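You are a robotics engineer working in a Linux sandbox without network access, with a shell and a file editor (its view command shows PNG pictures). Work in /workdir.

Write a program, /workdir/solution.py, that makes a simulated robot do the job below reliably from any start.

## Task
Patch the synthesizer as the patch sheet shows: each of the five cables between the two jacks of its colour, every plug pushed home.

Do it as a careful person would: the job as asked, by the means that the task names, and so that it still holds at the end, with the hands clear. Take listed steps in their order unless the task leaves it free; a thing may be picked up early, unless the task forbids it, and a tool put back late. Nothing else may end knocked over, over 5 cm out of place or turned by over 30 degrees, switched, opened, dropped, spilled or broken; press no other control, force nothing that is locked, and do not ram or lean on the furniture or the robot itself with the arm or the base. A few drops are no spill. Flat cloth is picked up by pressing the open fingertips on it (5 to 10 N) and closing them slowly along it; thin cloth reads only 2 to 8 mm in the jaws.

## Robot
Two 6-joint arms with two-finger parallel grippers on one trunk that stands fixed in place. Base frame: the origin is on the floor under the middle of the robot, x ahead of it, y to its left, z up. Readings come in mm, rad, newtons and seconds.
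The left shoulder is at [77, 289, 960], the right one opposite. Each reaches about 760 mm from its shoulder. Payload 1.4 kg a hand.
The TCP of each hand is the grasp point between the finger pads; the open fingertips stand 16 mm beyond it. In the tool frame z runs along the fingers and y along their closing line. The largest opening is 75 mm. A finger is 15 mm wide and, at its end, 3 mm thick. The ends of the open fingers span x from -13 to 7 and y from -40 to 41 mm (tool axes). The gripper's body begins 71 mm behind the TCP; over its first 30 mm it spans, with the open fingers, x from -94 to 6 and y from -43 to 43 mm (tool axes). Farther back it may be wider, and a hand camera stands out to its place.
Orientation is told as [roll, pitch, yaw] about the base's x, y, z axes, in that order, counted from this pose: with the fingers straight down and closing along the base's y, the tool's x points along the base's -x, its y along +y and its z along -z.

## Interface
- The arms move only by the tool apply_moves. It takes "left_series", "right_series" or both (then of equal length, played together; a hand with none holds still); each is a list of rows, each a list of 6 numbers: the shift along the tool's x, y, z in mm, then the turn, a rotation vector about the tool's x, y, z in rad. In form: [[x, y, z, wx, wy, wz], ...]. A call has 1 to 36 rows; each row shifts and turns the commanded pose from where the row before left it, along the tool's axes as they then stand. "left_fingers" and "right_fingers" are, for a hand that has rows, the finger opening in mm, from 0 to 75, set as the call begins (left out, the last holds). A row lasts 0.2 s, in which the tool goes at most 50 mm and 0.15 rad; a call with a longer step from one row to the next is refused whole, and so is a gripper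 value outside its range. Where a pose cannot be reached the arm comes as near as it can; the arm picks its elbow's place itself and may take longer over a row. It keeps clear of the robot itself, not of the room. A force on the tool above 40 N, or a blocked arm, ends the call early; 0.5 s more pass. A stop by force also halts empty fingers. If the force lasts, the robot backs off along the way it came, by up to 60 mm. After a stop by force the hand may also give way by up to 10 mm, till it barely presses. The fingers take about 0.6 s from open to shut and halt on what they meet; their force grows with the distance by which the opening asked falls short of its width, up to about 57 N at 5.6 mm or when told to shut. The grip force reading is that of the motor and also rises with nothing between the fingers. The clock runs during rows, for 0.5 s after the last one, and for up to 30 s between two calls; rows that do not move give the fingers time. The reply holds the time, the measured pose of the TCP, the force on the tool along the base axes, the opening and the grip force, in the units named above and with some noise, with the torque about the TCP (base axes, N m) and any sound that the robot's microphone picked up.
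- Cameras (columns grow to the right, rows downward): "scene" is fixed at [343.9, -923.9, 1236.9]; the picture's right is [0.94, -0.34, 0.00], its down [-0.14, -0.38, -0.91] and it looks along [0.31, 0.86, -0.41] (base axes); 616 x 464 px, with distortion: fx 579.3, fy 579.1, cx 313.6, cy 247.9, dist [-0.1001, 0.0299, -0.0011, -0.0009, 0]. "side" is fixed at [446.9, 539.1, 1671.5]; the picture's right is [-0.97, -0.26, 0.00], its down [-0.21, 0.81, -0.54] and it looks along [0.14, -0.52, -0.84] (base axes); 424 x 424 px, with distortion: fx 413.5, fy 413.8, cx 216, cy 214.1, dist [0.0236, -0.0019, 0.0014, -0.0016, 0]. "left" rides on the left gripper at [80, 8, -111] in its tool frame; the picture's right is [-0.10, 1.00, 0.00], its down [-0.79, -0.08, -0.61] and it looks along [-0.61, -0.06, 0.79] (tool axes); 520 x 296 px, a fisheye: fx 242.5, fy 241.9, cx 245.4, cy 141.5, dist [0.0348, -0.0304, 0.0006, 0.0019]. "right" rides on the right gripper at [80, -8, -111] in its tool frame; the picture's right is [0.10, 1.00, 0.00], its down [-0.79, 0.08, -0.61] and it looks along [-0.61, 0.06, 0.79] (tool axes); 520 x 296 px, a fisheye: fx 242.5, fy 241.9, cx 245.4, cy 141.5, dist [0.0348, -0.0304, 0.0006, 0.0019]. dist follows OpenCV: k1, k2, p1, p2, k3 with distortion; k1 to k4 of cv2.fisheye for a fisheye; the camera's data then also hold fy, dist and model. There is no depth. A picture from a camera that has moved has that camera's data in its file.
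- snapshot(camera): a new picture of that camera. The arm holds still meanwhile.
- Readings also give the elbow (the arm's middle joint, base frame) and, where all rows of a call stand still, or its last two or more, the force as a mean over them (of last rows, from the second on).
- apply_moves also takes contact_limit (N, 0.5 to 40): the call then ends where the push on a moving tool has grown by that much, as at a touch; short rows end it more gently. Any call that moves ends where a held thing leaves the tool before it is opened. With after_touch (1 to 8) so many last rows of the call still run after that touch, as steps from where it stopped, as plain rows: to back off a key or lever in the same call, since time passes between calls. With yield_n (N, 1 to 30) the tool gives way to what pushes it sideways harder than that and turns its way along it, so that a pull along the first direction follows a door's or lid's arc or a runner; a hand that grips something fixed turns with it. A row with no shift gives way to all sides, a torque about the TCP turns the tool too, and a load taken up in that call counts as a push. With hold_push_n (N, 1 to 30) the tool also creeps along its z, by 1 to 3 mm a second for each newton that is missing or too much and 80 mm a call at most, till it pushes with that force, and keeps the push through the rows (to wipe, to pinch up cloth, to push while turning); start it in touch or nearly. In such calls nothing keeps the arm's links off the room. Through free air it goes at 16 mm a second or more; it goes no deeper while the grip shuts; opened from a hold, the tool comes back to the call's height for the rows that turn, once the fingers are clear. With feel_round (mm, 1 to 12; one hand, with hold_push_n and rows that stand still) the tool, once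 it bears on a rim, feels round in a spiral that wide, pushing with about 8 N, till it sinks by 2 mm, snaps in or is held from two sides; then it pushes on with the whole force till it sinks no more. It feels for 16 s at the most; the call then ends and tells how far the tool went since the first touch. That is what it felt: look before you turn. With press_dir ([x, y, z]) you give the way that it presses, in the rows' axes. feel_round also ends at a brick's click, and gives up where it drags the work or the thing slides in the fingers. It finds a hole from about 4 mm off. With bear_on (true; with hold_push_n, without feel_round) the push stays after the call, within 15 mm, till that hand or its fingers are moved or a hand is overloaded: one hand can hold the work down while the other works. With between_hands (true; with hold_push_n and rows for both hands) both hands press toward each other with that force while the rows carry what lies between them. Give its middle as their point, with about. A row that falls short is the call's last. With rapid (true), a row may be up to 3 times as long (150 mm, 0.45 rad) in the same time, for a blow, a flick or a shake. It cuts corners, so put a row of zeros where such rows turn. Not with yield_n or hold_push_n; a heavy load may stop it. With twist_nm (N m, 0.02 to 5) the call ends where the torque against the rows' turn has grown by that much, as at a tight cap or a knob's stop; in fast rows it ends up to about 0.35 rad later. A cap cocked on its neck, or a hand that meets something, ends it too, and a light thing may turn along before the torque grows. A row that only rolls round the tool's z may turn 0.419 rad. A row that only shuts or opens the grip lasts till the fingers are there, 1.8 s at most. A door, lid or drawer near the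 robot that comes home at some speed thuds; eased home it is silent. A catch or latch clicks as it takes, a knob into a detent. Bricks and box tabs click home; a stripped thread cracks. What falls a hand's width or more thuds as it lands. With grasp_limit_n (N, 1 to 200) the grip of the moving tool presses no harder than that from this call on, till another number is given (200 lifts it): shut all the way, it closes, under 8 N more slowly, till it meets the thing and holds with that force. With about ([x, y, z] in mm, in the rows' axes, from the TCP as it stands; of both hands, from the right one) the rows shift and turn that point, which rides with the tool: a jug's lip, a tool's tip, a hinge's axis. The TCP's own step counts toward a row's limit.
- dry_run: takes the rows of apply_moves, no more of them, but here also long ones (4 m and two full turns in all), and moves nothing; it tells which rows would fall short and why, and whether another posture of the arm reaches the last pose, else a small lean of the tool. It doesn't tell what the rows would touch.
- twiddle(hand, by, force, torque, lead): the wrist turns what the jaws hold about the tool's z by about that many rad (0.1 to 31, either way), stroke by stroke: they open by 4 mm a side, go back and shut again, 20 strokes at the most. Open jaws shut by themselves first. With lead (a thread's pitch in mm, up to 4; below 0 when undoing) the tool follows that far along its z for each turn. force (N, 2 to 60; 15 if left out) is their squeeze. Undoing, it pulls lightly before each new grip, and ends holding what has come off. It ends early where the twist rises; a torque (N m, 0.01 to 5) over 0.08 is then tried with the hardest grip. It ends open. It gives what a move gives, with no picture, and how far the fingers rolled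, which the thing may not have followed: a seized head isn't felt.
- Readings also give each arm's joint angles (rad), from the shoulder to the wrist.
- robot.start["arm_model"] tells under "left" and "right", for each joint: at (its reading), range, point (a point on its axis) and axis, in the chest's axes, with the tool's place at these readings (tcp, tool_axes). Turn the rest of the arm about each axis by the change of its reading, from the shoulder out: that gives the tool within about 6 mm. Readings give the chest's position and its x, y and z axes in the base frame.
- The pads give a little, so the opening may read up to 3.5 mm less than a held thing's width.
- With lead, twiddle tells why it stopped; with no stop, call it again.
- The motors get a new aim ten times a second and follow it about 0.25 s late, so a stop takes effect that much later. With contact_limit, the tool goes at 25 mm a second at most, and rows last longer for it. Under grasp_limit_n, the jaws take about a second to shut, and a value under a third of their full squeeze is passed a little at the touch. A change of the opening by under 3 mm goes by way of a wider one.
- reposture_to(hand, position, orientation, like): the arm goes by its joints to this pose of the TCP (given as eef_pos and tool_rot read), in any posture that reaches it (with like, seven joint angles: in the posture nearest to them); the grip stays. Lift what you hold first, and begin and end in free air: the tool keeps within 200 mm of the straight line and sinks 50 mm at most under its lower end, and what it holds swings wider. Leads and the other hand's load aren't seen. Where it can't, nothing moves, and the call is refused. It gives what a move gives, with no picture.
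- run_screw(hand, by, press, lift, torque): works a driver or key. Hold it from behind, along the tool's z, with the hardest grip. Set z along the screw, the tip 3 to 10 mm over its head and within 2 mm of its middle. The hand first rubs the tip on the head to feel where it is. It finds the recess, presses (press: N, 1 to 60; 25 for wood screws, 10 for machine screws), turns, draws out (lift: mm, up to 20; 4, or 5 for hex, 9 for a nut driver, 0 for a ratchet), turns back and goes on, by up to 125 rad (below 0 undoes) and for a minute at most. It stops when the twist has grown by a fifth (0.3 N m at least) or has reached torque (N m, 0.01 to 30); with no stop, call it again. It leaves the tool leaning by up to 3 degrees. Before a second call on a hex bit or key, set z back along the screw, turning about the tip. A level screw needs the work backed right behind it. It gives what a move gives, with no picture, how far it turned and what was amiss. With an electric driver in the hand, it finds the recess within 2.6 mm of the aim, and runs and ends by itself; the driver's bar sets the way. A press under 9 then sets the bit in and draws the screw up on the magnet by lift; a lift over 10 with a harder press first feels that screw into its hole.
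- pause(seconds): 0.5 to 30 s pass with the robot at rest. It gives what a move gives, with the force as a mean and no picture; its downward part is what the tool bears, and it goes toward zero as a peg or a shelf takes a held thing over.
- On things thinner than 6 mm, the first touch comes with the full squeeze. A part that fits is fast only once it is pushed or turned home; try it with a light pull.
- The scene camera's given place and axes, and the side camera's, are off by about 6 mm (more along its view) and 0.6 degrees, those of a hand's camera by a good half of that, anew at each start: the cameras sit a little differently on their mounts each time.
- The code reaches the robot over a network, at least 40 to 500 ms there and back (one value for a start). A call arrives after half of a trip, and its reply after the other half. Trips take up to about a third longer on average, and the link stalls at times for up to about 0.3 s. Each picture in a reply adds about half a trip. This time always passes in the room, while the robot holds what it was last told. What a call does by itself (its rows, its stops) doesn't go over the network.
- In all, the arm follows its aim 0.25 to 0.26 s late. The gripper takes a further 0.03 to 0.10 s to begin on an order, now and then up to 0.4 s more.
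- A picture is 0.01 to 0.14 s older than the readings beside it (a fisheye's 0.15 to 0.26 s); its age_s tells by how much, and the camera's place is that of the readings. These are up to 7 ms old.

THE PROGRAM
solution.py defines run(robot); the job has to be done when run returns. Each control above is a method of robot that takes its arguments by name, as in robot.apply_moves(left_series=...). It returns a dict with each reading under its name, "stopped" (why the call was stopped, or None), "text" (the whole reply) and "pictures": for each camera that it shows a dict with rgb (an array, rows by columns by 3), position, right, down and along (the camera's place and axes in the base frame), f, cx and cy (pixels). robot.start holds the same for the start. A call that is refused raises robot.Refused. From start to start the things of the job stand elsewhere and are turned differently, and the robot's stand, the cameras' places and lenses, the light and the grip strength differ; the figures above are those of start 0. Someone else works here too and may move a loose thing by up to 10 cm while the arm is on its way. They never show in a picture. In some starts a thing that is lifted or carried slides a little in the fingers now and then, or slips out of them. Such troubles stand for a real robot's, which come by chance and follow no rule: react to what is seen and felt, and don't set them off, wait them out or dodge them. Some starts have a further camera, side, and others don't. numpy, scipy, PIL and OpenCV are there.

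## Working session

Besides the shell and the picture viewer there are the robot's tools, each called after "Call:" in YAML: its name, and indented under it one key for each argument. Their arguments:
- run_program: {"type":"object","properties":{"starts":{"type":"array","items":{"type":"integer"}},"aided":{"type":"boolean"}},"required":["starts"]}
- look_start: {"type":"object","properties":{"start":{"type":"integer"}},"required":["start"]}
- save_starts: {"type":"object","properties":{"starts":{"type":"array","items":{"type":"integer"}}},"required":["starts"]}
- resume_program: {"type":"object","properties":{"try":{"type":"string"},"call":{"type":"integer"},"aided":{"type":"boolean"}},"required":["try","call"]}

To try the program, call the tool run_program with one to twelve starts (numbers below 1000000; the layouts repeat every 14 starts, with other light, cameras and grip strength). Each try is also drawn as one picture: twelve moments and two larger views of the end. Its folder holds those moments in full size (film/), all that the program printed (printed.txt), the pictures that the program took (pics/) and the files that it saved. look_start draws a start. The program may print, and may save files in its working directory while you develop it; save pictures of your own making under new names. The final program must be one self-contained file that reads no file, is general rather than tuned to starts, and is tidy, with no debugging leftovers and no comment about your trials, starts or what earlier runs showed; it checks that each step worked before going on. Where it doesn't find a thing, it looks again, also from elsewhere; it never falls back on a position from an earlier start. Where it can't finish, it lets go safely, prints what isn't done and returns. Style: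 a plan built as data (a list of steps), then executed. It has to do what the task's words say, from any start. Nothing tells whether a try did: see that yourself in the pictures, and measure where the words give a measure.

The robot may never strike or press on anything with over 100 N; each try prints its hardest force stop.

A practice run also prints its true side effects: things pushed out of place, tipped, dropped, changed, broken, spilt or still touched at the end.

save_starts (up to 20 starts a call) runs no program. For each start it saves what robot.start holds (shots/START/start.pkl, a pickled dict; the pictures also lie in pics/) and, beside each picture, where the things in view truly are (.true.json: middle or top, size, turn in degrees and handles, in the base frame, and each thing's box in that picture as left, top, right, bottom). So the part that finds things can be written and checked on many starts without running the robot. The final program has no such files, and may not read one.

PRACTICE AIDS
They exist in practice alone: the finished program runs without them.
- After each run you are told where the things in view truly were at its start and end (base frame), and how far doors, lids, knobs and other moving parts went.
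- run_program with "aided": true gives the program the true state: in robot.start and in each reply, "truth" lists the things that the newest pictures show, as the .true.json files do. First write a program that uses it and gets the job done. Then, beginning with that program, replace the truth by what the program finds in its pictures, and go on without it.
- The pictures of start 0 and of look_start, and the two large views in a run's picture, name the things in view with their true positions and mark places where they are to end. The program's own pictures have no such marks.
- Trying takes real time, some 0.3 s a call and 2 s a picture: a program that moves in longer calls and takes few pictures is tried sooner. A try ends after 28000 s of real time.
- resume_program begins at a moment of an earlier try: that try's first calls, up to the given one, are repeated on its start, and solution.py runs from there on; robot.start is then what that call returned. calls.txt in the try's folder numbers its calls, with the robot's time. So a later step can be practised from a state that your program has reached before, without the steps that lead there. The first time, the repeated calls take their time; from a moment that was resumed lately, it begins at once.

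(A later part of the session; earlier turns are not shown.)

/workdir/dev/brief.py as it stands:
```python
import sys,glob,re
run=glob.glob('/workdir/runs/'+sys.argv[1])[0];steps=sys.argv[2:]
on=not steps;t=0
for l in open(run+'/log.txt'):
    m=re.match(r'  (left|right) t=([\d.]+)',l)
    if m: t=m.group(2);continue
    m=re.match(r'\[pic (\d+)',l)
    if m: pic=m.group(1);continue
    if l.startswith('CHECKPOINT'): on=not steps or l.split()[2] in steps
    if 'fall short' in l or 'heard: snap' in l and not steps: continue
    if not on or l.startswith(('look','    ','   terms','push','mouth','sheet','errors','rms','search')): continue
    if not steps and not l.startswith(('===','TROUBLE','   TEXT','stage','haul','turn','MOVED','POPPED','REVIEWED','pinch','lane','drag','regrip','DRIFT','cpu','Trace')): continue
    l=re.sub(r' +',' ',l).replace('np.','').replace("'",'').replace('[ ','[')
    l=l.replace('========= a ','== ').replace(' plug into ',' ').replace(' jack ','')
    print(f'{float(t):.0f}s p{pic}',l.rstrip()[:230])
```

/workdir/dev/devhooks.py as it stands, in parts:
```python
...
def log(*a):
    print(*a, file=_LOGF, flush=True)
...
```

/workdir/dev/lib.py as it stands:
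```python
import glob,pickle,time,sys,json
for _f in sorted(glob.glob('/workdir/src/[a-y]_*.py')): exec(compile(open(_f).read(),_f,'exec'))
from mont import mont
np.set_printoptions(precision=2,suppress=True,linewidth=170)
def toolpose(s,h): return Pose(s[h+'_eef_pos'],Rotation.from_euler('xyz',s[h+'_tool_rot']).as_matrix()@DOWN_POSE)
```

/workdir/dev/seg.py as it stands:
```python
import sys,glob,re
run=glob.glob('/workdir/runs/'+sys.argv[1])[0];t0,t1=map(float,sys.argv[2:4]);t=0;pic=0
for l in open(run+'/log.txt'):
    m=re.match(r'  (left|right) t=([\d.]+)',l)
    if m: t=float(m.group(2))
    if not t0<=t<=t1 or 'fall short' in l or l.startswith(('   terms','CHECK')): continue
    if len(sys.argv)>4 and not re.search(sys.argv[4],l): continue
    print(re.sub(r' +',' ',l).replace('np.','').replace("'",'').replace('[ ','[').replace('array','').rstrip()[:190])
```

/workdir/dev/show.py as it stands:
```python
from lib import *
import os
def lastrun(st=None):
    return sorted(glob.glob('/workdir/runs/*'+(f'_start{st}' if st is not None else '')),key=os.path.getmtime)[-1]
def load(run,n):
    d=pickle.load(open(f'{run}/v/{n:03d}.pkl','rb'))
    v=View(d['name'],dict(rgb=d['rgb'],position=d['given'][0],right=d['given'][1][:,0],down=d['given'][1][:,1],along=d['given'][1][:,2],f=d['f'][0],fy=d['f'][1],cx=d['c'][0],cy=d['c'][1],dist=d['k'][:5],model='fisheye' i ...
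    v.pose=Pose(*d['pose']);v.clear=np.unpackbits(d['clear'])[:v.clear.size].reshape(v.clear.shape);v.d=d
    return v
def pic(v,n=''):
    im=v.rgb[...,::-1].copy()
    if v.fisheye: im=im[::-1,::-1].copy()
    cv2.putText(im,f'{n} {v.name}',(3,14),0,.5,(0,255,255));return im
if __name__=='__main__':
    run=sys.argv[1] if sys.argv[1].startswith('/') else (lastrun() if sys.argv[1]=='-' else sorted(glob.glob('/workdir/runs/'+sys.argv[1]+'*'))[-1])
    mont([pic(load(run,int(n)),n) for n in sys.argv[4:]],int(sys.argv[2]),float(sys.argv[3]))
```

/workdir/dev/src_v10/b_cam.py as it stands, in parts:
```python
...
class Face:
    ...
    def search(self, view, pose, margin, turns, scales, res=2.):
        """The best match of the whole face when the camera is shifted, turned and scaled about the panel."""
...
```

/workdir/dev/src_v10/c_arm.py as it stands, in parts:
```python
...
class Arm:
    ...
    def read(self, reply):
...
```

View /workdir/dev/m.png

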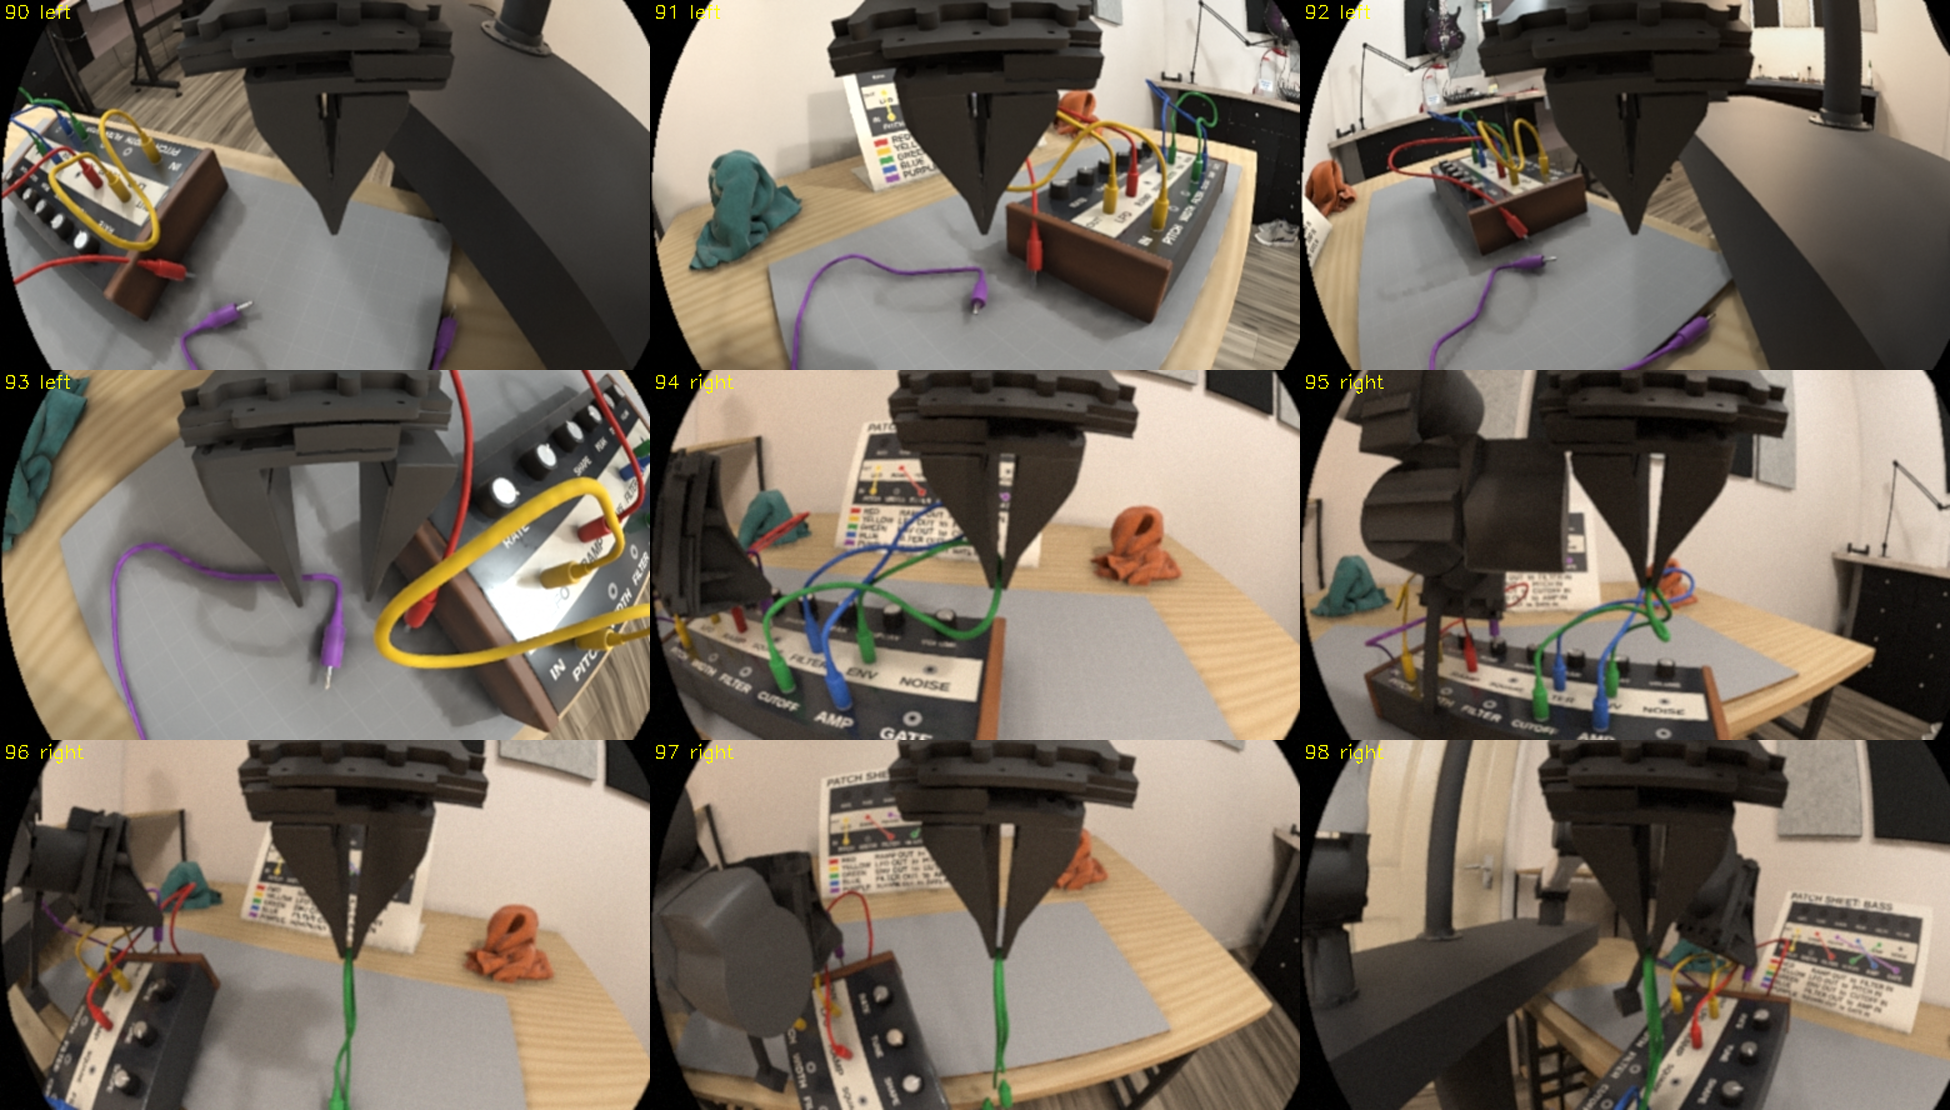

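```bash
cd /workdir; python dev/brief.py 028_start3018 | cut -c1-200; python dev/brief.py 028_start3015 | cut -c1-200; python dev/brief.py 028_start3013 | cut -c1-200; grep -h "rows=3 .*_fingers: 0.0}\|rows=3 .*_fingers': 0.0}" runs/028_*/log.txt | grep -o " w=[0-9.]*" | sort | uniq -c
```

```text
115s p18 ========= the purple cable out from behind the synthesizer
115s p18 == green OUT5
208s p24 == blue IN5
297s p31 regrip 0 [0.8 0. 1.5] 10.6
310s p31 == blue OUT4
466s p43 regrip 0 [0.2 0.5 -0.6] 10.6
497s p45 == green IN4
596s p53  TEXT [left hand out of reach, approached as far as the arm can: row 1 (row 1: joint 4 at its end (1 is at the shoulder); short by 0.0 mm and 0.07 rad)]
604s p53 regrip 0 [-0.6 -0. 0.7] 10.3
616s p53 == purple IN6
638s p55 haul left at [37. -277. -45.5] heading -0 rise 0 roll 0 lean 140 room 13 other [37. -347.] cost 5.1
638s p55 haul right at [39.5 -342.3 -45.5] heading -30 rise 0 roll 0 lean 110 room 46 other [74.5 -281.7] cost 5.1
638s p55 haul left at [37. -277. -45.5] heading -0 rise 0 roll 0 lean 140 room 13 other [37. -347.] cost 5.1
638s p55 haul right at [39.5 -342.3 -45.5] heading -30 rise 0 roll 0 lean 110 room 46 other [74.5 -281.7] cost 5.1
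695s p56 == purple IN6
807s p64 regrip 0 [1.4 0.2 -0.3] 10.6
824s p64 regrip 0 [1.3 -1.2 0.5] 10.6
842s p64 regrip 0 [1.2 -0.4 0.3] 10.6
904s p68 TROUBLE the plug does not go home
912s p68 == purple IN6
970s p72 regrip 0 [0.8 -0.2 0.4] 10.6
1029s p77 regrip 0 [-0.3 0.6 0.4] 10.6
1041s p77 == purple OUT3
1144s p84 == yellow OUT1
1274s p90 == yellow IN1
1409s p96 == red OUT2
1558s p103 regrip 0 [-1.2 0.2 -0. ] 10.3
1569s p103 == red IN3
1774s p125 regrip 0 [-0.3 0.1 0.1] 10.6
1774s p125 haul left at [1.7 -360.7 -40.9] heading 45 rise 20 roll 0 lean 60 room 47 other [-47.7 -311.3] cost 6.7
1789s p125  TEXT [heard: pop]
1829s p125 == red IN3
1922s p131 regrip 0 [0.1 -0.1 0.7] 10.6
1934s p131 cpu 284.941360098
108s p18 ========= the purple cable out from behind the synthesizer
108s p18 haul left at [-53.9 446.2 -54.5] heading 15 rise 0 roll 0 lean 100 room 44 other [-72.1 513.8] cost 18.6
132s p20 haul right at [-23. -515. -54.5] heading 0 rise 0 roll 0 lean 140 room 13 other [-23. -445.] cost 9.4
132s p20 haul right at [-23. -515. -54.5] heading 0 rise 0 roll 0 lean 140 room 13 other [-23. -445.] cost 9.4
153s p22 drag left from [179.5 90.5 -51.5] to [140.2 181.3 -51.5] tilt 50 roll 15 upright 0.3 of 1
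176s p22 ========= the purple cable out from behind the synthesizer
176s p22 haul left at [-53.9 446.2 -54.5] heading 15 rise 0 roll 0 lean 100 room 44 other [-72.1 513.8] cost 18.6
201s p24 haul right at [-23. -515. -54.5] heading 0 rise 0 roll 0 lean 140 room 13 other [-23. -445.] cost 9.4
201s p24 haul right at [-23. -515. -54.5] heading 0 rise 0 roll 0 lean 140 room 13 other [-23. -445.] cost 9.4
266s p25 ========= the purple cable out from behind the synthesizer
266s p25 haul left at [-53.9 446.2 -54.5] heading 15 rise 0 roll 0 lean 100 room 44 other [-72.1 513.8] cost 18.6
280s p27 == green OUT5
368s p34 regrip 0 [0.1 -1.1 1. ] 10.4
383s p34 == blue IN5
490s p43 regrip 0 [0.1 -0.9 0.9] 10.4
505s p43 == blue OUT4
588s p49 regrip 0 [-0. -2.1 0.4] 10.4
604s p49 == green IN4
685s p55 regrip 0 [0.2 0.6 1.2] 0.0
695s p55 regrip 6 [-0.6 -0.5 -0.6] 0.0
695s p55 TROUBLE the plug has slipped
705s p55 == green IN4
732s p58 TROUBLE the plug does not stand in its
740s p58 == green IN4
777s p61 TROUBLE the plugs body is not in the jaws (they read 0.0 mm)
782s p61 == green IN4
958s p69 == purple IN6
1074s p76 == purple OUT3
1188s p82 == yellow OUT1
1281s p88 == yellow IN1
1375s p94 regrip 0 [1.1 -0.1 2.7] 0.0
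1385s p94 regrip 6 [0.4 -0.5 0.5] 0.0
1385s p94 TROUBLE the plug has slipped
1395s p94 == yellow IN1
1422s p97 TROUBLE the plug does not stand in its
1429s p97 == yellow IN1
1532s p104 == red OUT2
1628s p111 == red IN3
1725s p118 == look at all plugs
1755s p122 REVIEWED [] {(IN, 0): float64(-0.8231023521407224), (IN, 2): float64(-1.0969703271107392), (IN, 3): float64(0.7094669548566799), (IN, 4): float64(-1.3338775702763996), (IN, 5): float64(0.94
1764s p122 cpu 204.946098584
94s p18 ========= the purple cable out from behind the synthesizer
94s p18 haul left at [26.1 446.2 -54.5] heading 15 rise 0 roll 0 lean 100 room 44 other [7.9 513.8] cost 20.1
119s p21 haul right at [-0.5 -510.3 -54.5] heading -30 rise 0 roll 0 lean 120 room 42 other [34.5 -449.7] cost 9.2
137s p23 drag left from [186.6 93.5 -51.5] to [144.9 183.3 -51.5] tilt 60 roll 34 upright 0.3 of 2
158s p23 ========= the purple cable out from behind the synthesizer
158s p23 haul left at [26.1 446.2 -54.5] heading 15 rise 0 roll 0 lean 100 room 44 other [7.9 513.8] cost 20.1
204s p28 pinch left at [143.9 189.8 -51.5] tilt 40 yaw -7 cost 2.0 room 7
204s p28 lane [array([12., -48.]), array([-58., -48.])] heading 90 yaw -13
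244s p30 ========= the purple cable out from behind the synthesizer
244s p30 haul left at [26.1 446.2 -54.5] heading 15 rise 0 roll 0 lean 100 room 44 other [7.9 513.8] cost 20.1
261s p32 haul left at [-23. 445. -45.8] heading -0 rise 30 roll 0 lean 60 room 57 other [-23. 515.] cost 21.4
261s p32 haul right at [-32.1 -513.8 -49.9] heading -15 rise 20 roll 0 lean 80 room 55 other [-13.9 -446.2] cost 10.1
261s p32 haul left at [-3. 445. -45.8] heading -0 rise 30 roll 0 lean 65 room 56 other [-3. 515.] cost 21.2
261s p32 haul right at [-0.5 -510.3 -54.5] heading -30 rise 0 roll 0 lean 110 room 46 other [34.5 -449.7] cost 9.2
319s p33 ========= the purple cable out from behind the synthesizer
319s p33 haul left at [26.1 446.2 -54.5] heading 15 rise 0 roll 0 lean 100 room 44 other [7.9 513.8] cost 20.1
331s p35 == green OUT5
400s p41 regrip 0 [0.8 -0.8 0.5] 10.5
414s p41 == blue IN5
481s p47 regrip 0 [-0.1 -0.6 0.7] 10.4
497s p47 regrip 0 [-0.7 0. -0.5] 10.1
508s p47 == blue OUT4
585s p54 == green IN4
676s p63 regrip 0 [-1.1 -3.5 0.3] 10.5
690s p63 == purple IN6
761s p71 TROUBLE the plug does not show in the hand
777s p71 haul right at [12. -360. -45.5] heading 90 rise 0 roll 0 lean 75 room 34 other [-58. -360.] cost 4.6
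821s p71 == purple IN6
921s p80 regrip 0 [-0.2 -0.7 0.9] 10.3
937s p80 regrip 0 [-0.5 -0. 0.1] 10.3
951s p80 == purple OUT3
1044s p87 regrip 0 [-0.9 0.3 0.5] 10.5
1058s p87 == yellow OUT1
1154s p95 == yellow IN1
1334s p107 regrip 0 [-1.5 -0. -0.5] 10.5
1348s p107 == red OUT2
1440s p113 regrip 0 [-0.4 0.3 0.6] 10.5
1454s p113 == red IN3
1537s p119 == look at all plugs
1579s p124 REVIEWED [] {(IN, 0): float64(1.399290302798022), (IN, 2): float64(-0.8870456025907743), (IN, 3): float64(-0.08702003418045479), (IN, 4): float64(0.3788482923380343), (IN, 5): float64(1.559
1584s p124 cpu 234.913229258
    156  w=0.0
      1  w=3.1
```

```bash
cd /workdir; python dev/seg.py 028_start3015 655 735 | cut -c1-200 | head -70; echo ......; python dev/seg.py 028_start3015 1352 1388 | cut -c1-200 | head -40
```

```text
 right t=658.4 rows=7 at=[465.9 -72.1 832.7] err=[-3. -0.6 -0.3] F=[0.5 -0.8 2.4] w=10.6 {} g=52.8
 right t=661.1 rows=7 at=[468.7 -72. 831.9] err=[-2.7 -1. -1.3] F=[0.6 0. -1.4] w=10.6 {} g=52.4
hidden
 left t=663.7 rows=5 at=[388. 76.8 857. ] err=[2.4 0.4 2.3] F=[-0.8 0.6 -0.2] w=0.0 {} g=41.1
[pic 55 left]
look left (18, ([0.7, 0.7, -0.8, -0. , 0.2, 0.2]))
hold [29.9 -1.4 15. ] was [30.3 -2. 15.1] lean 75.1 side 0.2 [True_, True_] from [-256.5 130.3 118.4]
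 right t=668.3 rows=9 at=[469.5 -71.7 822.2] err=[2.5 2.2 10.8] F=[1.8 1.2 3.4] w=10.6 {} g=52.3
enter tip [0.3 0.2 -5.3] [1.8 1.2 3.4]
 left t=672.6 rows=14 at=[320.4 459.7 986. ] err=[0.4 -0.3 1.2] F=[-0.5 -0.3 -0.6] w=0.0 {} g=41.4
 right t=674.4 rows=4 at=[467.6 -70.2 821.4] err=[6.7 6.9 18.5] F=[7.6 2.5 1.8] w=10.6 {} g=53.3
push 5 tip [-1.5 1.8 -6.1] [7.6 2.5 1.8] 0
 right t=676.0 rows=3 at=[468.6 -70.4 824.8] err=[-0.8 1.1 3.5] F=[3. 1.7 -1.2] w=10.6 {} g=52.8
 right t=677.6 rows=3 at=[467.6 -70.4 825.7] err=[-1. 0. 0.9] F=[2.6 -0.3 -0.9] w=10.6 {} g=53.3
 right t=679.9 rows=5 at=[467.4 -70.2 825.7] err=[-1.2 0.2 0.9] F=[-0.3 -0.5 -0.2] w=15.6 {grasp_limit_n: 200, right_fingers: 16.0} g=0.5
 right t=681.7 rows=4 at=[466.2 -70.1 827.4] err=[-2.9 -0.2 -1. ] F=[0.8 0. -1.4] w=15.6 {} g=0.1
 right t=683.3 rows=3 at=[469.3 -69.4 829.7] err=[-1.9 0.3 0.7] F=[-0.3 -0.2 -1.5] w=15.6 {} g=0.0
 right t=685.4 rows=5 at=[469.1 -69.3 829.5] err=[-2. 0.4 0.5] F=[0.3 -0.4 0.2] w=0.0 {grasp_limit_n: 200, right_fingers: 0.0} g=46.4
regrip 0 [0.2 0.6 1.2] 0.0
 right t=687.6 rows=5 at=[469.1 -69.1 829.5] err=[-2.1 0.6 0.5] F=[-0.1 -0.1 -0.2] w=24.0 {grasp_limit_n: 200, right_fingers: 24.0} g=0.1
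 right t=689.4 rows=4 at=[459.8 -68.7 835.1] err=[-0.9 1.3 0. ] F=[-0.5 -1. -1.5] w=24.0 {} g=0.0
 right t=691.7 rows=7 at=[471.7 -70.9 829. ] err=[-3.4 -1.1 0.6] F=[-0.9 -1.2 0.5] w=24.0 {} g=0.0
 right t=693.2 rows=3 at=[474.3 -70.6 827.8] err=[-3.2 -1.5 -0.2] F=[-0.9 -0.8 0.2] w=24.0 {} g=0.0
 right t=695.4 rows=5 at=[474.5 -70.5 827.7] err=[-3. -1.4 -0.2] F=[-1.7 -0.8 1.4] w=0.0 {grasp_limit_n: 200, right_fingers: 0.0} g=45.7
regrip 6 [-0.6 -0.5 -0.6] 0.0
TROUBLE the plug has slipped
 right t=696.6 rows=2 at=[471.4 -72.4 825.6] err=[-3.1 -2. -2.2] F=[1.7 1. -1.6] w=0.0 {} g=46.3
 right t=698.8 rows=5 at=[471.3 -72.3 825.7] err=[-3.2 -1.9 -2.1] F=[0.7 0.9 -1. ] w=28.0 {grasp_limit_n: 200, right_fingers: 28.0} g=0.0
 right t=700.5 rows=4 at=[452.4 -71.4 853.8] err=[-0.9 1.3 -0.3] F=[2.5 0.7 -0.9] w=28.0 {} g=0.1
 right t=705.3 rows=16 at=[320. -458.2 984.9] err=[-0. 1.8 0.1] F=[-2.3 1.6 -0.7] w=28.0 {} g=0.1
========= a green plug into IN jack 4
 right t=711.1 rows=21 at=[384.7 -44.7 855.9] err=[-1.9 -1.3 1.1] F=[-2.1 -0.4 -0.6] w=28.0 {} g=0.1
 right t=713.0 rows=3 at=[384.6 -44.7 855.8] err=[-2. -1.2 1. ] F=[-0.6 0. 0.8] w=0.0 {right_fingers: 0.0} g=46.4
[pic 56 right]
look right (27, ([-0.5, 2.6, -0.1, 0.5, 0.2, -0.1]))
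 right t=720.7 rows=24 at=[385.2 -135.5 855. ] err=[-1.4 -2. 0.2] F=[0.6 -0.2 -0.3] w=0.0 {} g=45.9
[pic 57 right]
look right (27, ([0.1, -0.3, 0.8, 0.2, 0.2, -0.1]))
gap (IN, 3) 8.0 evidence -1.98 of 2
 right t=726.2 rows=14 at=[319.1 -461.3 984.9] err=[-0.9 -1.4 0.1] F=[-0.2 -0.4 0. ] w=0.0 {} g=45.9
 left t=732.4 rows=23 at=[390.1 -45.1 857.2] err=[3.4 -1.6 2.5] F=[-1.8 1.1 0.6] w=0.0 {} g=40.9
[pic 58 left]
look left (22, ([-1.5, -1.5, 1.2, -0.4, 0.1, 0.1]))
gap (IN, 3) 8.8 evidence -2.74 of 3
TROUBLE the plug does not stand in its jack
......
 left t=1357.3 rows=21 at=[465.6 68.6 828.4] err=[4.9 -1.9 11.7] F=[3.9 0.7 2.4] w=10.4 {} g=53.5
enter tip [1.6 -0.2 -5.2] [3.9 0.7 2.4]
 right t=1362.2 rows=16 at=[318.6 -462.1 983.9] err=[-1.4 -2.2 -0.9] F=[-1.8 -0.1 -1.5] w=0.0 {} g=46.0
 left t=1364.1 rows=4 at=[465.3 69.1 827.7] err=[7.8 -5. 17.5] F=[3.7 -1.5 1.9] w=10.4 {} g=54.2
push 5 tip [1.4 0.1 -5.9] [3.7 -1.5 1.9] 0
 left t=1365.7 rows=3 at=[466.1 69.3 831.1] err=[0.5 0.7 3.4] F=[1.8 -0.7 -0.8] w=10.4 {} g=53.8
 left t=1367.2 rows=3 at=[465.6 69.9 832.3] err=[-0.5 0.6 1.2] F=[1.2 -0.5 -1.5] w=10.4 {} g=54.0
 left t=1369.4 rows=5 at=[464.4 68.9 832.5] err=[-1.7 -0.4 1.4] F=[0.8 -0.5 -1.7] w=15.6 {grasp_limit_n: 200, left_fingers: 16.0} g=0.1
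 left t=1371.1 rows=4 at=[465.4 69.9 830.2] err=[-1.2 0.9 1.6] F=[-0.1 0.4 -0.9] w=15.6 {} g=0.0
 left t=1372.8 rows=3 at=[466.8 69.7 830.4] err=[-0.6 1.5 2.9] F=[-0.4 1.1 0.6] w=15.6 {} g=0.1
 left t=1375.0 rows=5 at=[467.5 68.9 831.2] err=[0.1 0.7 3.8] F=[-1.1 1.5 -0.1] w=0.0 {grasp_limit_n: 200, left_fingers: 0.0} g=46.1
regrip 0 [1.1 -0.1 2.7] 0.0
 left t=1377.2 rows=5 at=[467.3 69.3 829.4] err=[-0.1 1. 2. ] F=[0. 0. -0.3] w=24.0 {grasp_limit_n: 200, left_fingers: 24.0} g=0.0
 left t=1379.0 rows=4 at=[458.7 68.2 836.7] err=[0.7 -0.6 1.5] F=[1. -0.9 -0.5] w=24.0 {} g=0.1
 left t=1381.3 rows=7 at=[471.3 70.1 830.5] err=[-1.2 1.1 1.9] F=[-1.6 0.1 0.1] w=24.0 {} g=0.0
 left t=1382.8 rows=3 at=[472.1 69.9 828.5] err=[-1.3 1.6 1.2] F=[-1.7 1.1 1. ] w=24.0 {} g=0.1
 left t=1385.0 rows=5 at=[472.9 68.7 829. ] err=[-0.4 0.5 1.8] F=[-1. 0. 1.1] w=0.0 {grasp_limit_n: 200, left_fingers: 0.0} g=46.1
regrip 6 [0.4 -0.5 0.5] 0.0
TROUBLE the plug has slipped
 left t=1386.3 rows=2 at=[472.9 68.4 829.5] err=[-0.1 -0.3 0.5] F=[0.5 -0.1 -0.6] w=0.0 {} g=46.3
```

```bash
cd /workdir; python dev/show.py 028_start3015 3 1.25 53 54 55 56 57 58 94 95 96
```

```text
(no output)
```

View /workdir/dev/m.png

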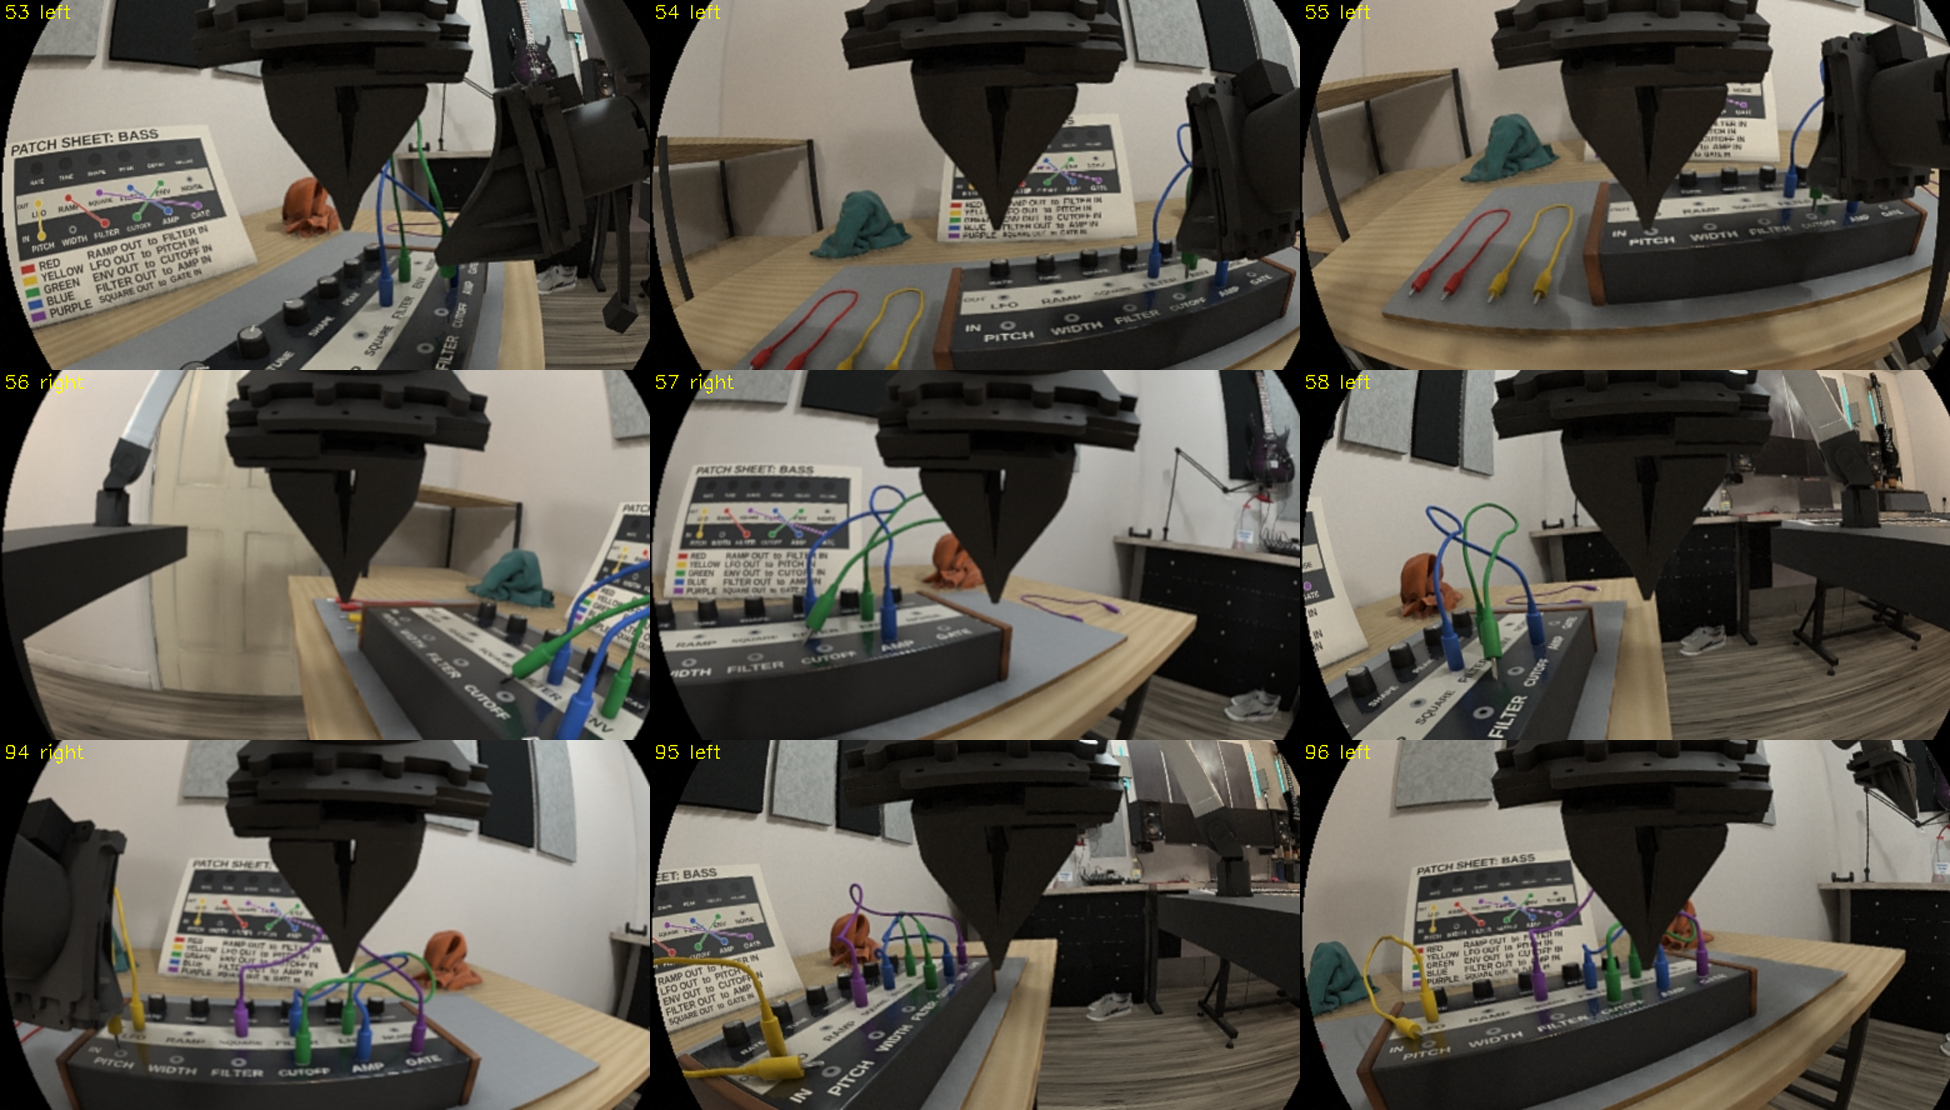

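```bash
cd /workdir; cat > dev/t6.py <<'E'
import re,glob,numpy as np
rows=[]
for f in sorted(glob.glob('runs/02[678]_*/log.txt')):
    L=open(f).read().split('\n'); i=0; t=0
    while i<len(L):
        m=re.search(r't=([\d.]+)',L[i]); t=float(m[1]) if m else t
        if L[i].startswith('enter tip'):
            ds=[];j=i; 
            while j<len(L) and not L[j].startswith(('push','hold','mouth','TROUBLE','=====')):
                m=re.match(r'enter tip \[(.*?)\] \[(.*?)\]',L[j])
                if m: ds.append((float(m[1].split()[2]),float(m[2].split()[2])))
                j+=1
            if j<len(L) and L[j].startswith('push'):
                ps=[];out='?';k=j;lastz=None;relax=None;zs=[]
                while k<len(L) and not L[k].startswith('====='):
                    m=re.match(r'push (\d+) tip \[(.*?)\] \[(.*?)\] (\d)',L[k])
                    if m: ps.append(f"{m[1]}:{float(m[2].split()[2]):.1f}"+('*' if m[4]!='0' else ''))
                    if L[k].startswith('regrip'): ps.append('R')
                    if L[k].startswith('TROUBLE'): ps.append(L[k][8:30]); break
                    k+=1
                rows.append((ds[-1][0],f[5:18],t,ds,ps))
            else: rows.append((ds[-1][0],f[5:18],t,ds,['MISS']))
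            i=j
        else: i+=1
rows.sort(key=lambda r:-r[0])
print(len(rows), np.percentile([r[0] for r in rows],[5,25,50,75,95]))
for r in rows:
    if r[0]>-6.6 or any('slip' in p or 'home' in p for p in r[4]): print(r[1],r[2],r[3],' '.join(r[4])[:130])
print('first-step depths of those that needed rubbing',sorted(r[3][0][0] for r in rows if len(r[3])>1))
E
python dev/t6.py
```

```text
352 [-8.8   -7.9   -7.    -6.075 -4.9  ]
026_start1030 342.5 [(-0.5, 14.6), (-0.6, 14.8), (-0.7, 14.4), (-0.1, 14.9)] MISS
026_start1016 349.4 [(-0.7, 8.4), (-0.4, 3.5), (-0.4, 4.9), (-0.3, 3.7)] MISS
026_start1012 425.3 [(-0.8, 7.8), (-0.6, 4.2), (-0.1, 3.6), (-0.5, 3.8)] MISS
026_start1030 390.9 [(-0.9, 8.2), (-1.0, 8.8), (-0.8, 9.3), (-0.8, 8.6)] MISS
026_start1016 1443.5 [(-1.1, 11.8), (-1.3, 11.9), (-1.2, 11.0), (-0.9, 9.9)] MISS
026_start1016 1227.6 [(-0.8, 6.6), (-0.8, 6.5), (-0.9, 6.4), (-1.0, 7.2)] MISS
026_start1030 541.0 [(-1.9, 8.8), (-1.6, 7.6), (-1.3, 8.5), (-1.1, 6.3)] MISS
026_start1016 1185.5 [(-1.5, 8.9), (-2.1, 9.7), (-1.9, 8.8), (-1.9, 9.1)] MISS
027_start2015 1102.6 [(-2.9, 6.4), (-2.8, 7.6), (-1.4, 5.0), (-2.1, 5.1)] MISS
026_start1016 1263.1 [(-3.2, 7.0), (-3.2, 6.8), (-2.9, 6.6), (-2.2, 6.9)] MISS
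028_start3018 384.5 [(-2.4, 5.7), (-2.7, 7.4), (-2.6, 7.8), (-2.8, 6.7)] MISS
026_start1019 1099.2 [(-3.0, 7.9), (-3.0, 6.8), (-2.9, 8.0), (-3.0, 7.6)] MISS
026_start1034 1915.2 [(-2.9, 4.6), (-3.1, 8.6), (-2.9, 7.7), (-3.0, 7.7)] MISS
026_start1020 1291.7 [(-4.2, 10.1), (-4.1, 5.7), (-4.2, 7.6), (-4.3, 9.4)] MISS
027_start2007 1126.9 [(-2.0, 21.2), (-3.7, 22.9), (-4.8, 17.0)] MISS
028_start3017 279.4 [(-4.8, 3.0)] 5:-8.9 R 5:-10.2 8:-13.7 11:-19.1*
026_start1034 2339.1 [(-4.9, 0.1)] 5:-6.4 8:-9.9 11:-14.4 14:-21.6*
027_start2012 1256.6 [(-4.9, 3.5)] 5:-6.8 8:-10.2 11:-15.3 14:-20.6*
028_start3010 1022.4 [(-3.2, 3.6), (-4.9, 0.3)] 5:-7.3 8:-10.5 11:-13.6 14:-16.4 17:-21.7*
028_start3017 918.0 [(-4.9, 1.6)] 5:-9.4 R 5:-13.6 8:-18.0 11:-21.3*
026_start1030 798.3 [(-5.0, 4.8)] 5:-6.2 8:-9.1 11:-11.8 14:-15.4 17:-19.9*
028_start3013 1409.4 [(-2.8, 7.9), (-4.4, 1.7), (-5.1, 0.9)] 5:-5.4 8:-6.4 11:-8.7 14:-12.4 17:-15.0 R 5:-9.9 8:-10.9 11:-13.3 14:-16.3 17:-19.8*
028_start3019 1251.6 [(-5.1, 2.6)] 5:-6.7 8:-10.2 11:-15.3 14:-21.6*
028_start3023 912.6 [(-2.5, 5.1), (-2.1, 3.5), (-5.1, 1.9)] 5:-6.5 R 5:-7.5 8:-10.5 11:-13.8 14:-19.0*
027_start2007 704.3 [(-5.2, 3.8)] 5:-8.1 R 5:-9.1 8:-12.2 11:-16.3 14:-20.1*
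028_start3014 901.9 [(-5.2, 3.2)] 5:-7.0 8:-11.3 11:-19.2*
028_start3015 1351.6 [(-3.0, 5.8), (-5.2, 2.4)] 5:-5.9 R R the plug has slipped 
026_start1008 953.1 [(-5.3, 2.7)] 5:-6.3 8:-9.6 11:-13.7 14:-18.3 17:-23.4*
026_start1019 310.1 [(-5.3, 3.9)] 5:-6.9 R 5:-7.6 8:-10.8 11:-16.4*
026_start1021 375.1 [(-5.3, 4.3)] 5:-7.3 R 5:-8.5 8:-11.9 11:-17.9*
027_start2004 1337.7 [(-5.3, 3.4)] 5:-8.1 8:-11.8 11:-15.6 14:-17.7 17:-19.5 R 5:-13.8 8:-17.1 11:-21.4*
027_start2005 1266.7 [(-5.3, 2.4)] 5:-5.6 R the plug has slipped 
027_start2012 2106.2 [(-5.3, 1.2)] 5:-9.2 R 5:-12.2 8:-16.3 11:-20.8*
027_start2028 1528.4 [(-5.3, 3.2)] 5:-7.4 8:-11.3 11:-16.0 14:-20.5 17:-23.0*
028_start3013 385.8 [(-5.3, 3.2)] 5:-7.8 R 5:-8.5 8:-9.6 11:-11.3 14:-13.9 17:-18.9*
028_start3014 351.9 [(-5.3, 3.6)] 5:-8.9 R 5:-12.5 8:-18.0*
028_start3014 596.0 [(-5.3, 3.0)] 5:-8.6 R 5:-11.4 8:-13.1 11:-15.2 14:-20.2*
028_start3015 668.3 [(-5.3, 3.4)] 5:-6.1 R R the plug has slipped 
026_start1017 1224.2 [(-5.4, 4.3)] 5:-9.0 8:-12.2 11:-18.5*
026_start1017 1610.6 [(-5.4, 3.1)] 5:-7.6 R 5:-12.1 8:-16.1 11:-21.9*
026_start1021 1106.7 [(-5.4, 3.7)] 5:-7.4 R 5:-9.8 8:-12.5 11:-15.5 14:-19.6*
026_start1034 1576.1 [(-5.4, 3.3)] 5:-8.9 R 5:-11.8 8:-16.1 11:-19.8*
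027_start2024 1378.9 [(-5.4, 4.9)] 5:-8.3 8:-11.4 11:-16.2 14:-20.0*
028_start3013 662.0 [(-5.4, 4.4)] 5:-7.6 R 5:-8.7 8:-9.8 11:-11.2 14:-12.7 17:-16.4*
028_start3013 1313.9 [(-5.4, 4.4)] 5:-5.8 8:-6.3 11:-9.2 14:-10.7 17:-13.0 R 5:-10.2 8:-10.9 11:-12.7 14:-13.9 17:-19.2*
028_start3018 440.2 [(-4.1, 5.9), (-5.1, 5.4), (-5.4, 5.3)] 5:-6.4 R 5:-7.3 8:-11.2 11:-14.8 14:-18.8 17:-21.5*
028_start3019 624.1 [(-2.5, 5.6), (-5.4, 1.6)] 5:-8.0 R 5:-10.4 8:-12.4 11:-14.6 14:-19.1*
028_start3021 447.0 [(-5.4, 1.9)] 5:-9.0 R 5:-10.6 8:-12.4 11:-18.5*
028_start3022 1256.3 [(-5.3, 13.5), (-5.3, 14.1), (-5.2, 10.5), (-5.4, 12.0)] MISS
026_start1014 1462.0 [(-5.5, 3.3)] 5:-7.2 R 5:-8.4 8:-11.2 11:-14.9 14:-18.8*
026_start1017 371.4 [(-5.5, 3.4)] 5:-9.1 R 5:-9.9 8:-12.2 11:-16.8*
026_start1021 1016.6 [(-5.5, 2.8)] 5:-7.5 R 5:-10.6 8:-13.4 11:-16.0 14:-20.1*
027_start2012 979.3 [(-5.5, 2.6)] 5:-8.3 R 5:-10.1 8:-14.4 11:-19.3*
027_start2012 1612.3 [(-5.5, 4.3)] 5:-7.5 8:-10.6 11:-13.3 14:-17.1 17:-19.8 R 5:-13.5 8:-18.5*
028_start3020 671.3 [(-5.5, 2.4)] 5:-10.6 8:-16.0*
026_start1012 1693.8 [(-5.6, 3.6)] 5:-6.0 8:-7.6 11:-11.8 14:-17.5 17:-23.2*
026_start1017 623.3 [(-5.6, 3.4)] 5:-7.6 8:-9.7 11:-12.4 14:-17.6*
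028_start3022 1303.0 [(-2.5, 5.8), (-5.6, 3.2)] 5:-6.7 R 5:-5.6 8:-7.3 11:-10.6 14:-11.5 17:-12.2 R 5:-9.1 8:-11.3 11:-13.5 14:-17.4*
026_start1020 315.6 [(-5.7, 4.2)] 5:-8.6 R 5:-11.1 8:-13.4 11:-18.0*
026_start1030 577.8 [(-5.7, 5.3)] 5:-6.7 R the plug has slipped 
027_start2015 537.0 [(-1.9, 5.5), (-2.1, 6.4), (-5.7, 2.1)] 5:-9.0 8:-11.6 11:-16.5*
028_start3010 1196.2 [(-5.7, 4.4)] 5:-10.2 8:-13.4 11:-19.7*
028_start3010 1275.5 [(-5.7, 2.8)] 5:-10.0 8:-13.2 11:-18.8*
028_start3013 1023.6 [(-5.7, 4.5)] 5:-6.5 8:-8.5 11:-10.2 14:-12.7 17:-16.3 R 5:-10.0 8:-11.1 11:-12.7 14:-14.1 17:-17.5*
028_start3014 980.2 [(-5.7, 3.1)] 5:-6.6 8:-9.0 11:-14.5 14:-21.1*
026_start1021 930.8 [(-5.8, 4.0)] 5:-8.3 8:-11.1 11:-14.9 14:-18.4*
027_start2005 2144.4 [(-5.8, 3.9)] 5:-8.7 8:-11.1 11:-13.7 14:-17.6*
027_start2008 1106.4 [(-5.8, 4.2)] 5:-9.3 8:-11.9 11:-17.4*
027_start2012 665.7 [(-5.8, 3.9)] 5:-7.9 R 5:-10.8 8:-15.8*
028_start3013 465.9 [(-5.8, 3.5)] 5:-8.0 R 5:-7.4 8:-8.2 11:-9.6 14:-12.2 17:-15.3 R 5:-11.7 8:-12.4 11:-13.8*
028_start3014 1149.2 [(-5.8, 4.3)] 5:-7.8 8:-9.4 11:-12.2 14:-15.6 17:-21.6*
026_start1008 1042.6 [(-5.9, 2.1)] 5:-7.6 R 5:-8.2 8:-9.4 11:-12.1 14:-15.3 17:-18.9*
026_start1012 472.4 [(-5.9, 4.5)] 5:-9.3 R 5:-10.1 8:-14.5 11:-19.5*
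026_start1020 411.1 [(-5.9, 2.6)] 5:-6.7 R 5:-6.5 8:-9.8 11:-14.0 14:-21.2*
026_start1030 1006.3 [(-5.9, 3.8)] 5:-8.8 8:-10.6 11:-14.6 14:-16.8 17:-21.4* the left arm cannot re
027_start2015 1283.0 [(-5.9, 2.8)] 5:-11.2 R 5:-13.1 8:-16.2 11:-19.6*
026_start1016 403.7 [(-2.2, 7.3), (-2.2, 4.6), (-6.0, 3.8)] 5:-8.8 R 5:-10.7 8:-13.3 11:-17.7*
026_start1034 345.9 [(-6.0, 4.0)] 5:-9.1 8:-12.3 11:-16.9*
027_start2003 757.1 [(-6.0, 2.7)] 5:-9.3 8:-13.5 11:-20.1*
027_start2004 889.8 [(-4.1, 3.0), (-6.0, -1.4)] 5:-8.9 8:-12.3 11:-17.6*
027_start2004 1247.9 [(-4.2, 0.3), (-6.0, 3.0)] 5:-10.1 8:-12.8 11:-16.4 14:-20.3*
027_start2007 382.7 [(-6.0, 4.8)] 5:-8.7 R 5:-9.5 8:-12.2 11:-18.2*
027_start2007 507.3 [(-6.0, 4.0)] 5:-9.0 R 5:-9.8 8:-12.3 11:-17.2*
027_start2008 946.8 [(-6.0, 3.1)] 5:-8.7 R 5:-10.3 8:-13.8 11:-19.0*
027_start2024 2229.8 [(-6.0, 4.0)] 5:-9.2 8:-12.2 11:-17.0 14:-20.0*
028_start3010 401.7 [(-6.0, 4.5)] 5:-9.3 R 5:-9.4 8:-12.5 11:-18.5*
028_start3010 496.9 [(-4.5, 2.0), (-6.0, 2.3)] 5:-7.8 8:-11.3 11:-16.4 14:-21.0*
028_start3013 568.8 [(-6.0, 3.2)] 5:-7.8 8:-10.3 11:-12.8 14:-18.2*
026_start1008 753.0 [(-6.1, 4.3)] 5:-9.6 R 5:-11.8 8:-15.3 11:-20.0*
026_start1009 992.4 [(-4.2, 2.8), (-6.1, 3.4)] 5:-10.3 8:-13.6 11:-16.1 14:-17.6 17:-19.0 R 5:-12.8 8:-17.5 11:-20.7*
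028_start3020 1029.0 [(-6.1, 5.5)] 5:-9.2 8:-13.0 11:-19.2*
028_start3022 1099.7 [(-3.8, 7.8), (-6.1, 3.5)] 5:-10.4 R 5:-13.4 8:-17.7*
026_start1008 507.0 [(-6.2, 2.9)] 5:-10.1 8:-13.4 11:-20.0*
026_start1014 524.5 [(-6.2, 2.9)] 5:-10.3 R 5:-11.0 8:-14.7 11:-18.0*
026_start1019 390.1 [(-6.2, 4.1)] 5:-8.4 8:-11.0 11:-15.8 14:-20.5*
028_start3012 303.1 [(-6.2, 3.8)] 5:-9.7 R 5:-11.0 8:-16.1*
028_start3015 1511.7 [(-6.2, 4.0)] 5:-7.9 8:-10.6 11:-14.3 14:-19.8*
028_start3021 1043.5 [(-6.2, 3.8)] 5:-10.2 R 5:-12.4 8:-14.4 11:-17.2 14:-21.8*
026_start1017 454.5 [(-6.3, 2.3)] 5:-8.5 8:-10.5 11:-13.2 14:-19.2*
026_start1034 1971.7 [(-6.3, 4.0)] 5:-7.8 8:-9.4 11:-10.0 14:-11.2 17:-12.6 R 5:-10.0 8:-12.5 11:-17.2* the left arm cannot re
027_start2007 1508.4 [(-6.3, 4.6)] 5:-7.9 8:-10.5 11:-14.1 14:-18.4 17:-21.7*
027_start2008 360.8 [(-6.3, 1.9)] 5:-7.6 8:-10.3 11:-15.7*
027_start2010 797.1 [(-6.3, 3.9)] 5:-9.4 8:-12.4 11:-19.0*
027_start2015 920.3 [(-6.3, 3.6)] 5:-11.1 8:-14.6 11:-18.2*
028_start3015 1261.8 [(-6.3, 2.5)] 5:-7.9 8:-11.3 11:-15.0 14:-21.7*
028_start3019 1078.3 [(-6.3, 4.2)] 5:-8.6 8:-11.8 11:-15.9 14:-21.4*
028_start3020 1118.2 [(-6.3, 3.1)] 5:-10.4 8:-13.3 11:-20.3*
028_start3021 335.5 [(-6.3, 3.4)] 5:-9.6 R 5:-11.2 8:-15.1 11:-19.3*
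028_start3021 945.4 [(-6.3, 3.7)] 5:-8.8 8:-12.5 11:-16.9 14:-19.9*
026_start1012 924.3 [(-6.4, 1.5)] 5:-9.6 the right arm cannot r
026_start1014 1717.2 [(-6.4, 4.0)] 5:-9.8 R 5:-12.1 8:-15.5 11:-21.2*
026_start1016 169.5 [(-6.4, 3.5)] 5:-7.1 8:-8.9 11:-13.6 14:-20.2*
026_start1016 682.3 [(-6.4, 2.7)] 5:-9.4 5:-10.5 8:-13.0 11:-17.0*
026_start1019 888.8 [(-6.4, 1.9)] 5:-9.2 8:-11.7 11:-15.8 14:-20.2*
026_start1019 972.0 [(-3.7, 5.8), (-6.4, 2.9)] 5:-8.5 8:-11.3 11:-13.9 14:-16.6 17:-19.4 R 5:-12.9 8:-15.1 11:-20.2*
026_start1034 2428.7 [(-6.4, 3.6)] 5:-10.3 R 5:-10.4 8:-13.9 11:-17.4*
027_start2008 876.6 [(-6.4, 3.7)] 5:-9.5 8:-12.7 11:-19.4*
027_start2009 1212.1 [(-6.4, 2.7)] 5:-8.7 R 5:-8.0 8:-10.0 11:-13.7 14:-18.1*
027_start2010 512.9 [(-6.4, 4.2)] 5:-8.6 8:-10.2 11:-12.8 14:-17.5*
027_start2010 1599.4 [(-6.4, 3.3)] 5:-7.4 8:-9.9 11:-15.2 14:-20.6*
027_start2014 1459.0 [(-3.5, 4.8), (-6.4, 2.7)] 5:-9.2 R 5:-10.7 8:-13.6 11:-16.3 14:-19.1*
027_start2015 292.0 [(-6.4, 4.8)] 5:-8.8 8:-12.3 11:-17.9 14:-21.9*
028_start3023 824.1 [(-6.4, 3.0)] 5:-8.3 R 5:-7.7 8:-8.8 11:-10.1 14:-12.3 17:-16.4*
026_start1017 1514.8 [(-2.9, 9.6), (-6.5, -1.7)] 5:-6.9 8:-8.9 11:-12.4 14:-15.7 17:-20.6*
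026_start1019 816.9 [(-6.5, 3.7)] 5:-9.3 8:-12.5 11:-15.3 14:-20.7*
026_start1020 1363.4 [(-3.5, 8.2), (-3.5, 8.0), (-6.5, 4.2)] 5:-6.7 8:-7.4 11:-9.8 14:-11.6 17:-12.2 R 5:-8.8 8:-10.0 11:-12.0 14:-13.3 17:-16.5
027_start2005 981.0 [(-6.5, 2.9)] 5:-6.7 8:-7.9 11:-9.6 14:-11.5 17:-14.3 R 5:-9.1 8:-9.9 11:-11.1 14:-13.0 17:-16.8*
027_start2014 290.5 [(-6.5, 2.7)] 5:-9.0 R 5:-11.1 8:-15.6 11:-19.7*
028_start3014 1062.2 [(-6.5, 3.6)] 5:-8.6 R 5:-8.1 8:-10.2 11:-16.1 14:-20.2*
028_start3020 594.6 [(-6.5, 4.8)] 5:-10.2 8:-14.2 11:-20.2*
028_start3020 941.6 [(-6.5, 4.4)] 5:-10.2 8:-13.0 11:-20.0*
027_start2012 1455.7 [(-4.0, 11.7), (-4.4, 10.0), (-5.2, 6.9), (-7.4, 6.2)] 5:-8.5 8:-10.0 11:-12.4 14:-15.0 17:-19.4 R the plug has slipped 
first-step depths of those that needed rubbing [-5.3, -4.8, -4.7, -4.6, -4.6, -4.6, -4.5, -4.5, -4.5, -4.3, -4.2, -4.2, -4.2, -4.2, -4.1, -4.1, -4.1, -4.1, -4.1, -4.0, -3.9, -3.8, -3.7, -3.7, -3.7, -3.6, -3.5, -3.5, -3.5, -3.5, -3.4, -3.4, -3.3, -3.2, -3.2, -3.2, -3.2, -3.1, -3.1, -3.0, -3.0, -3.0, -3.0, -2.9, -2.9, -2.9, -2.9, -2.8, -2.8, -2.7, -2.7, -2.7, -2.6, -2.6, -2.6, -2.5, -2.5, -2.5, -2.4, -2.4, -2.4, -2.3, -2.2, -2.2, -2.2, -2.1, -2.0, -2.0, -1.9, -1.9, -1.7, -1.7, -1.6, -1.5, -1.4, -1.2, -1.1, -0.9, -0.8, -0.8, -0.7, -0.5]
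```

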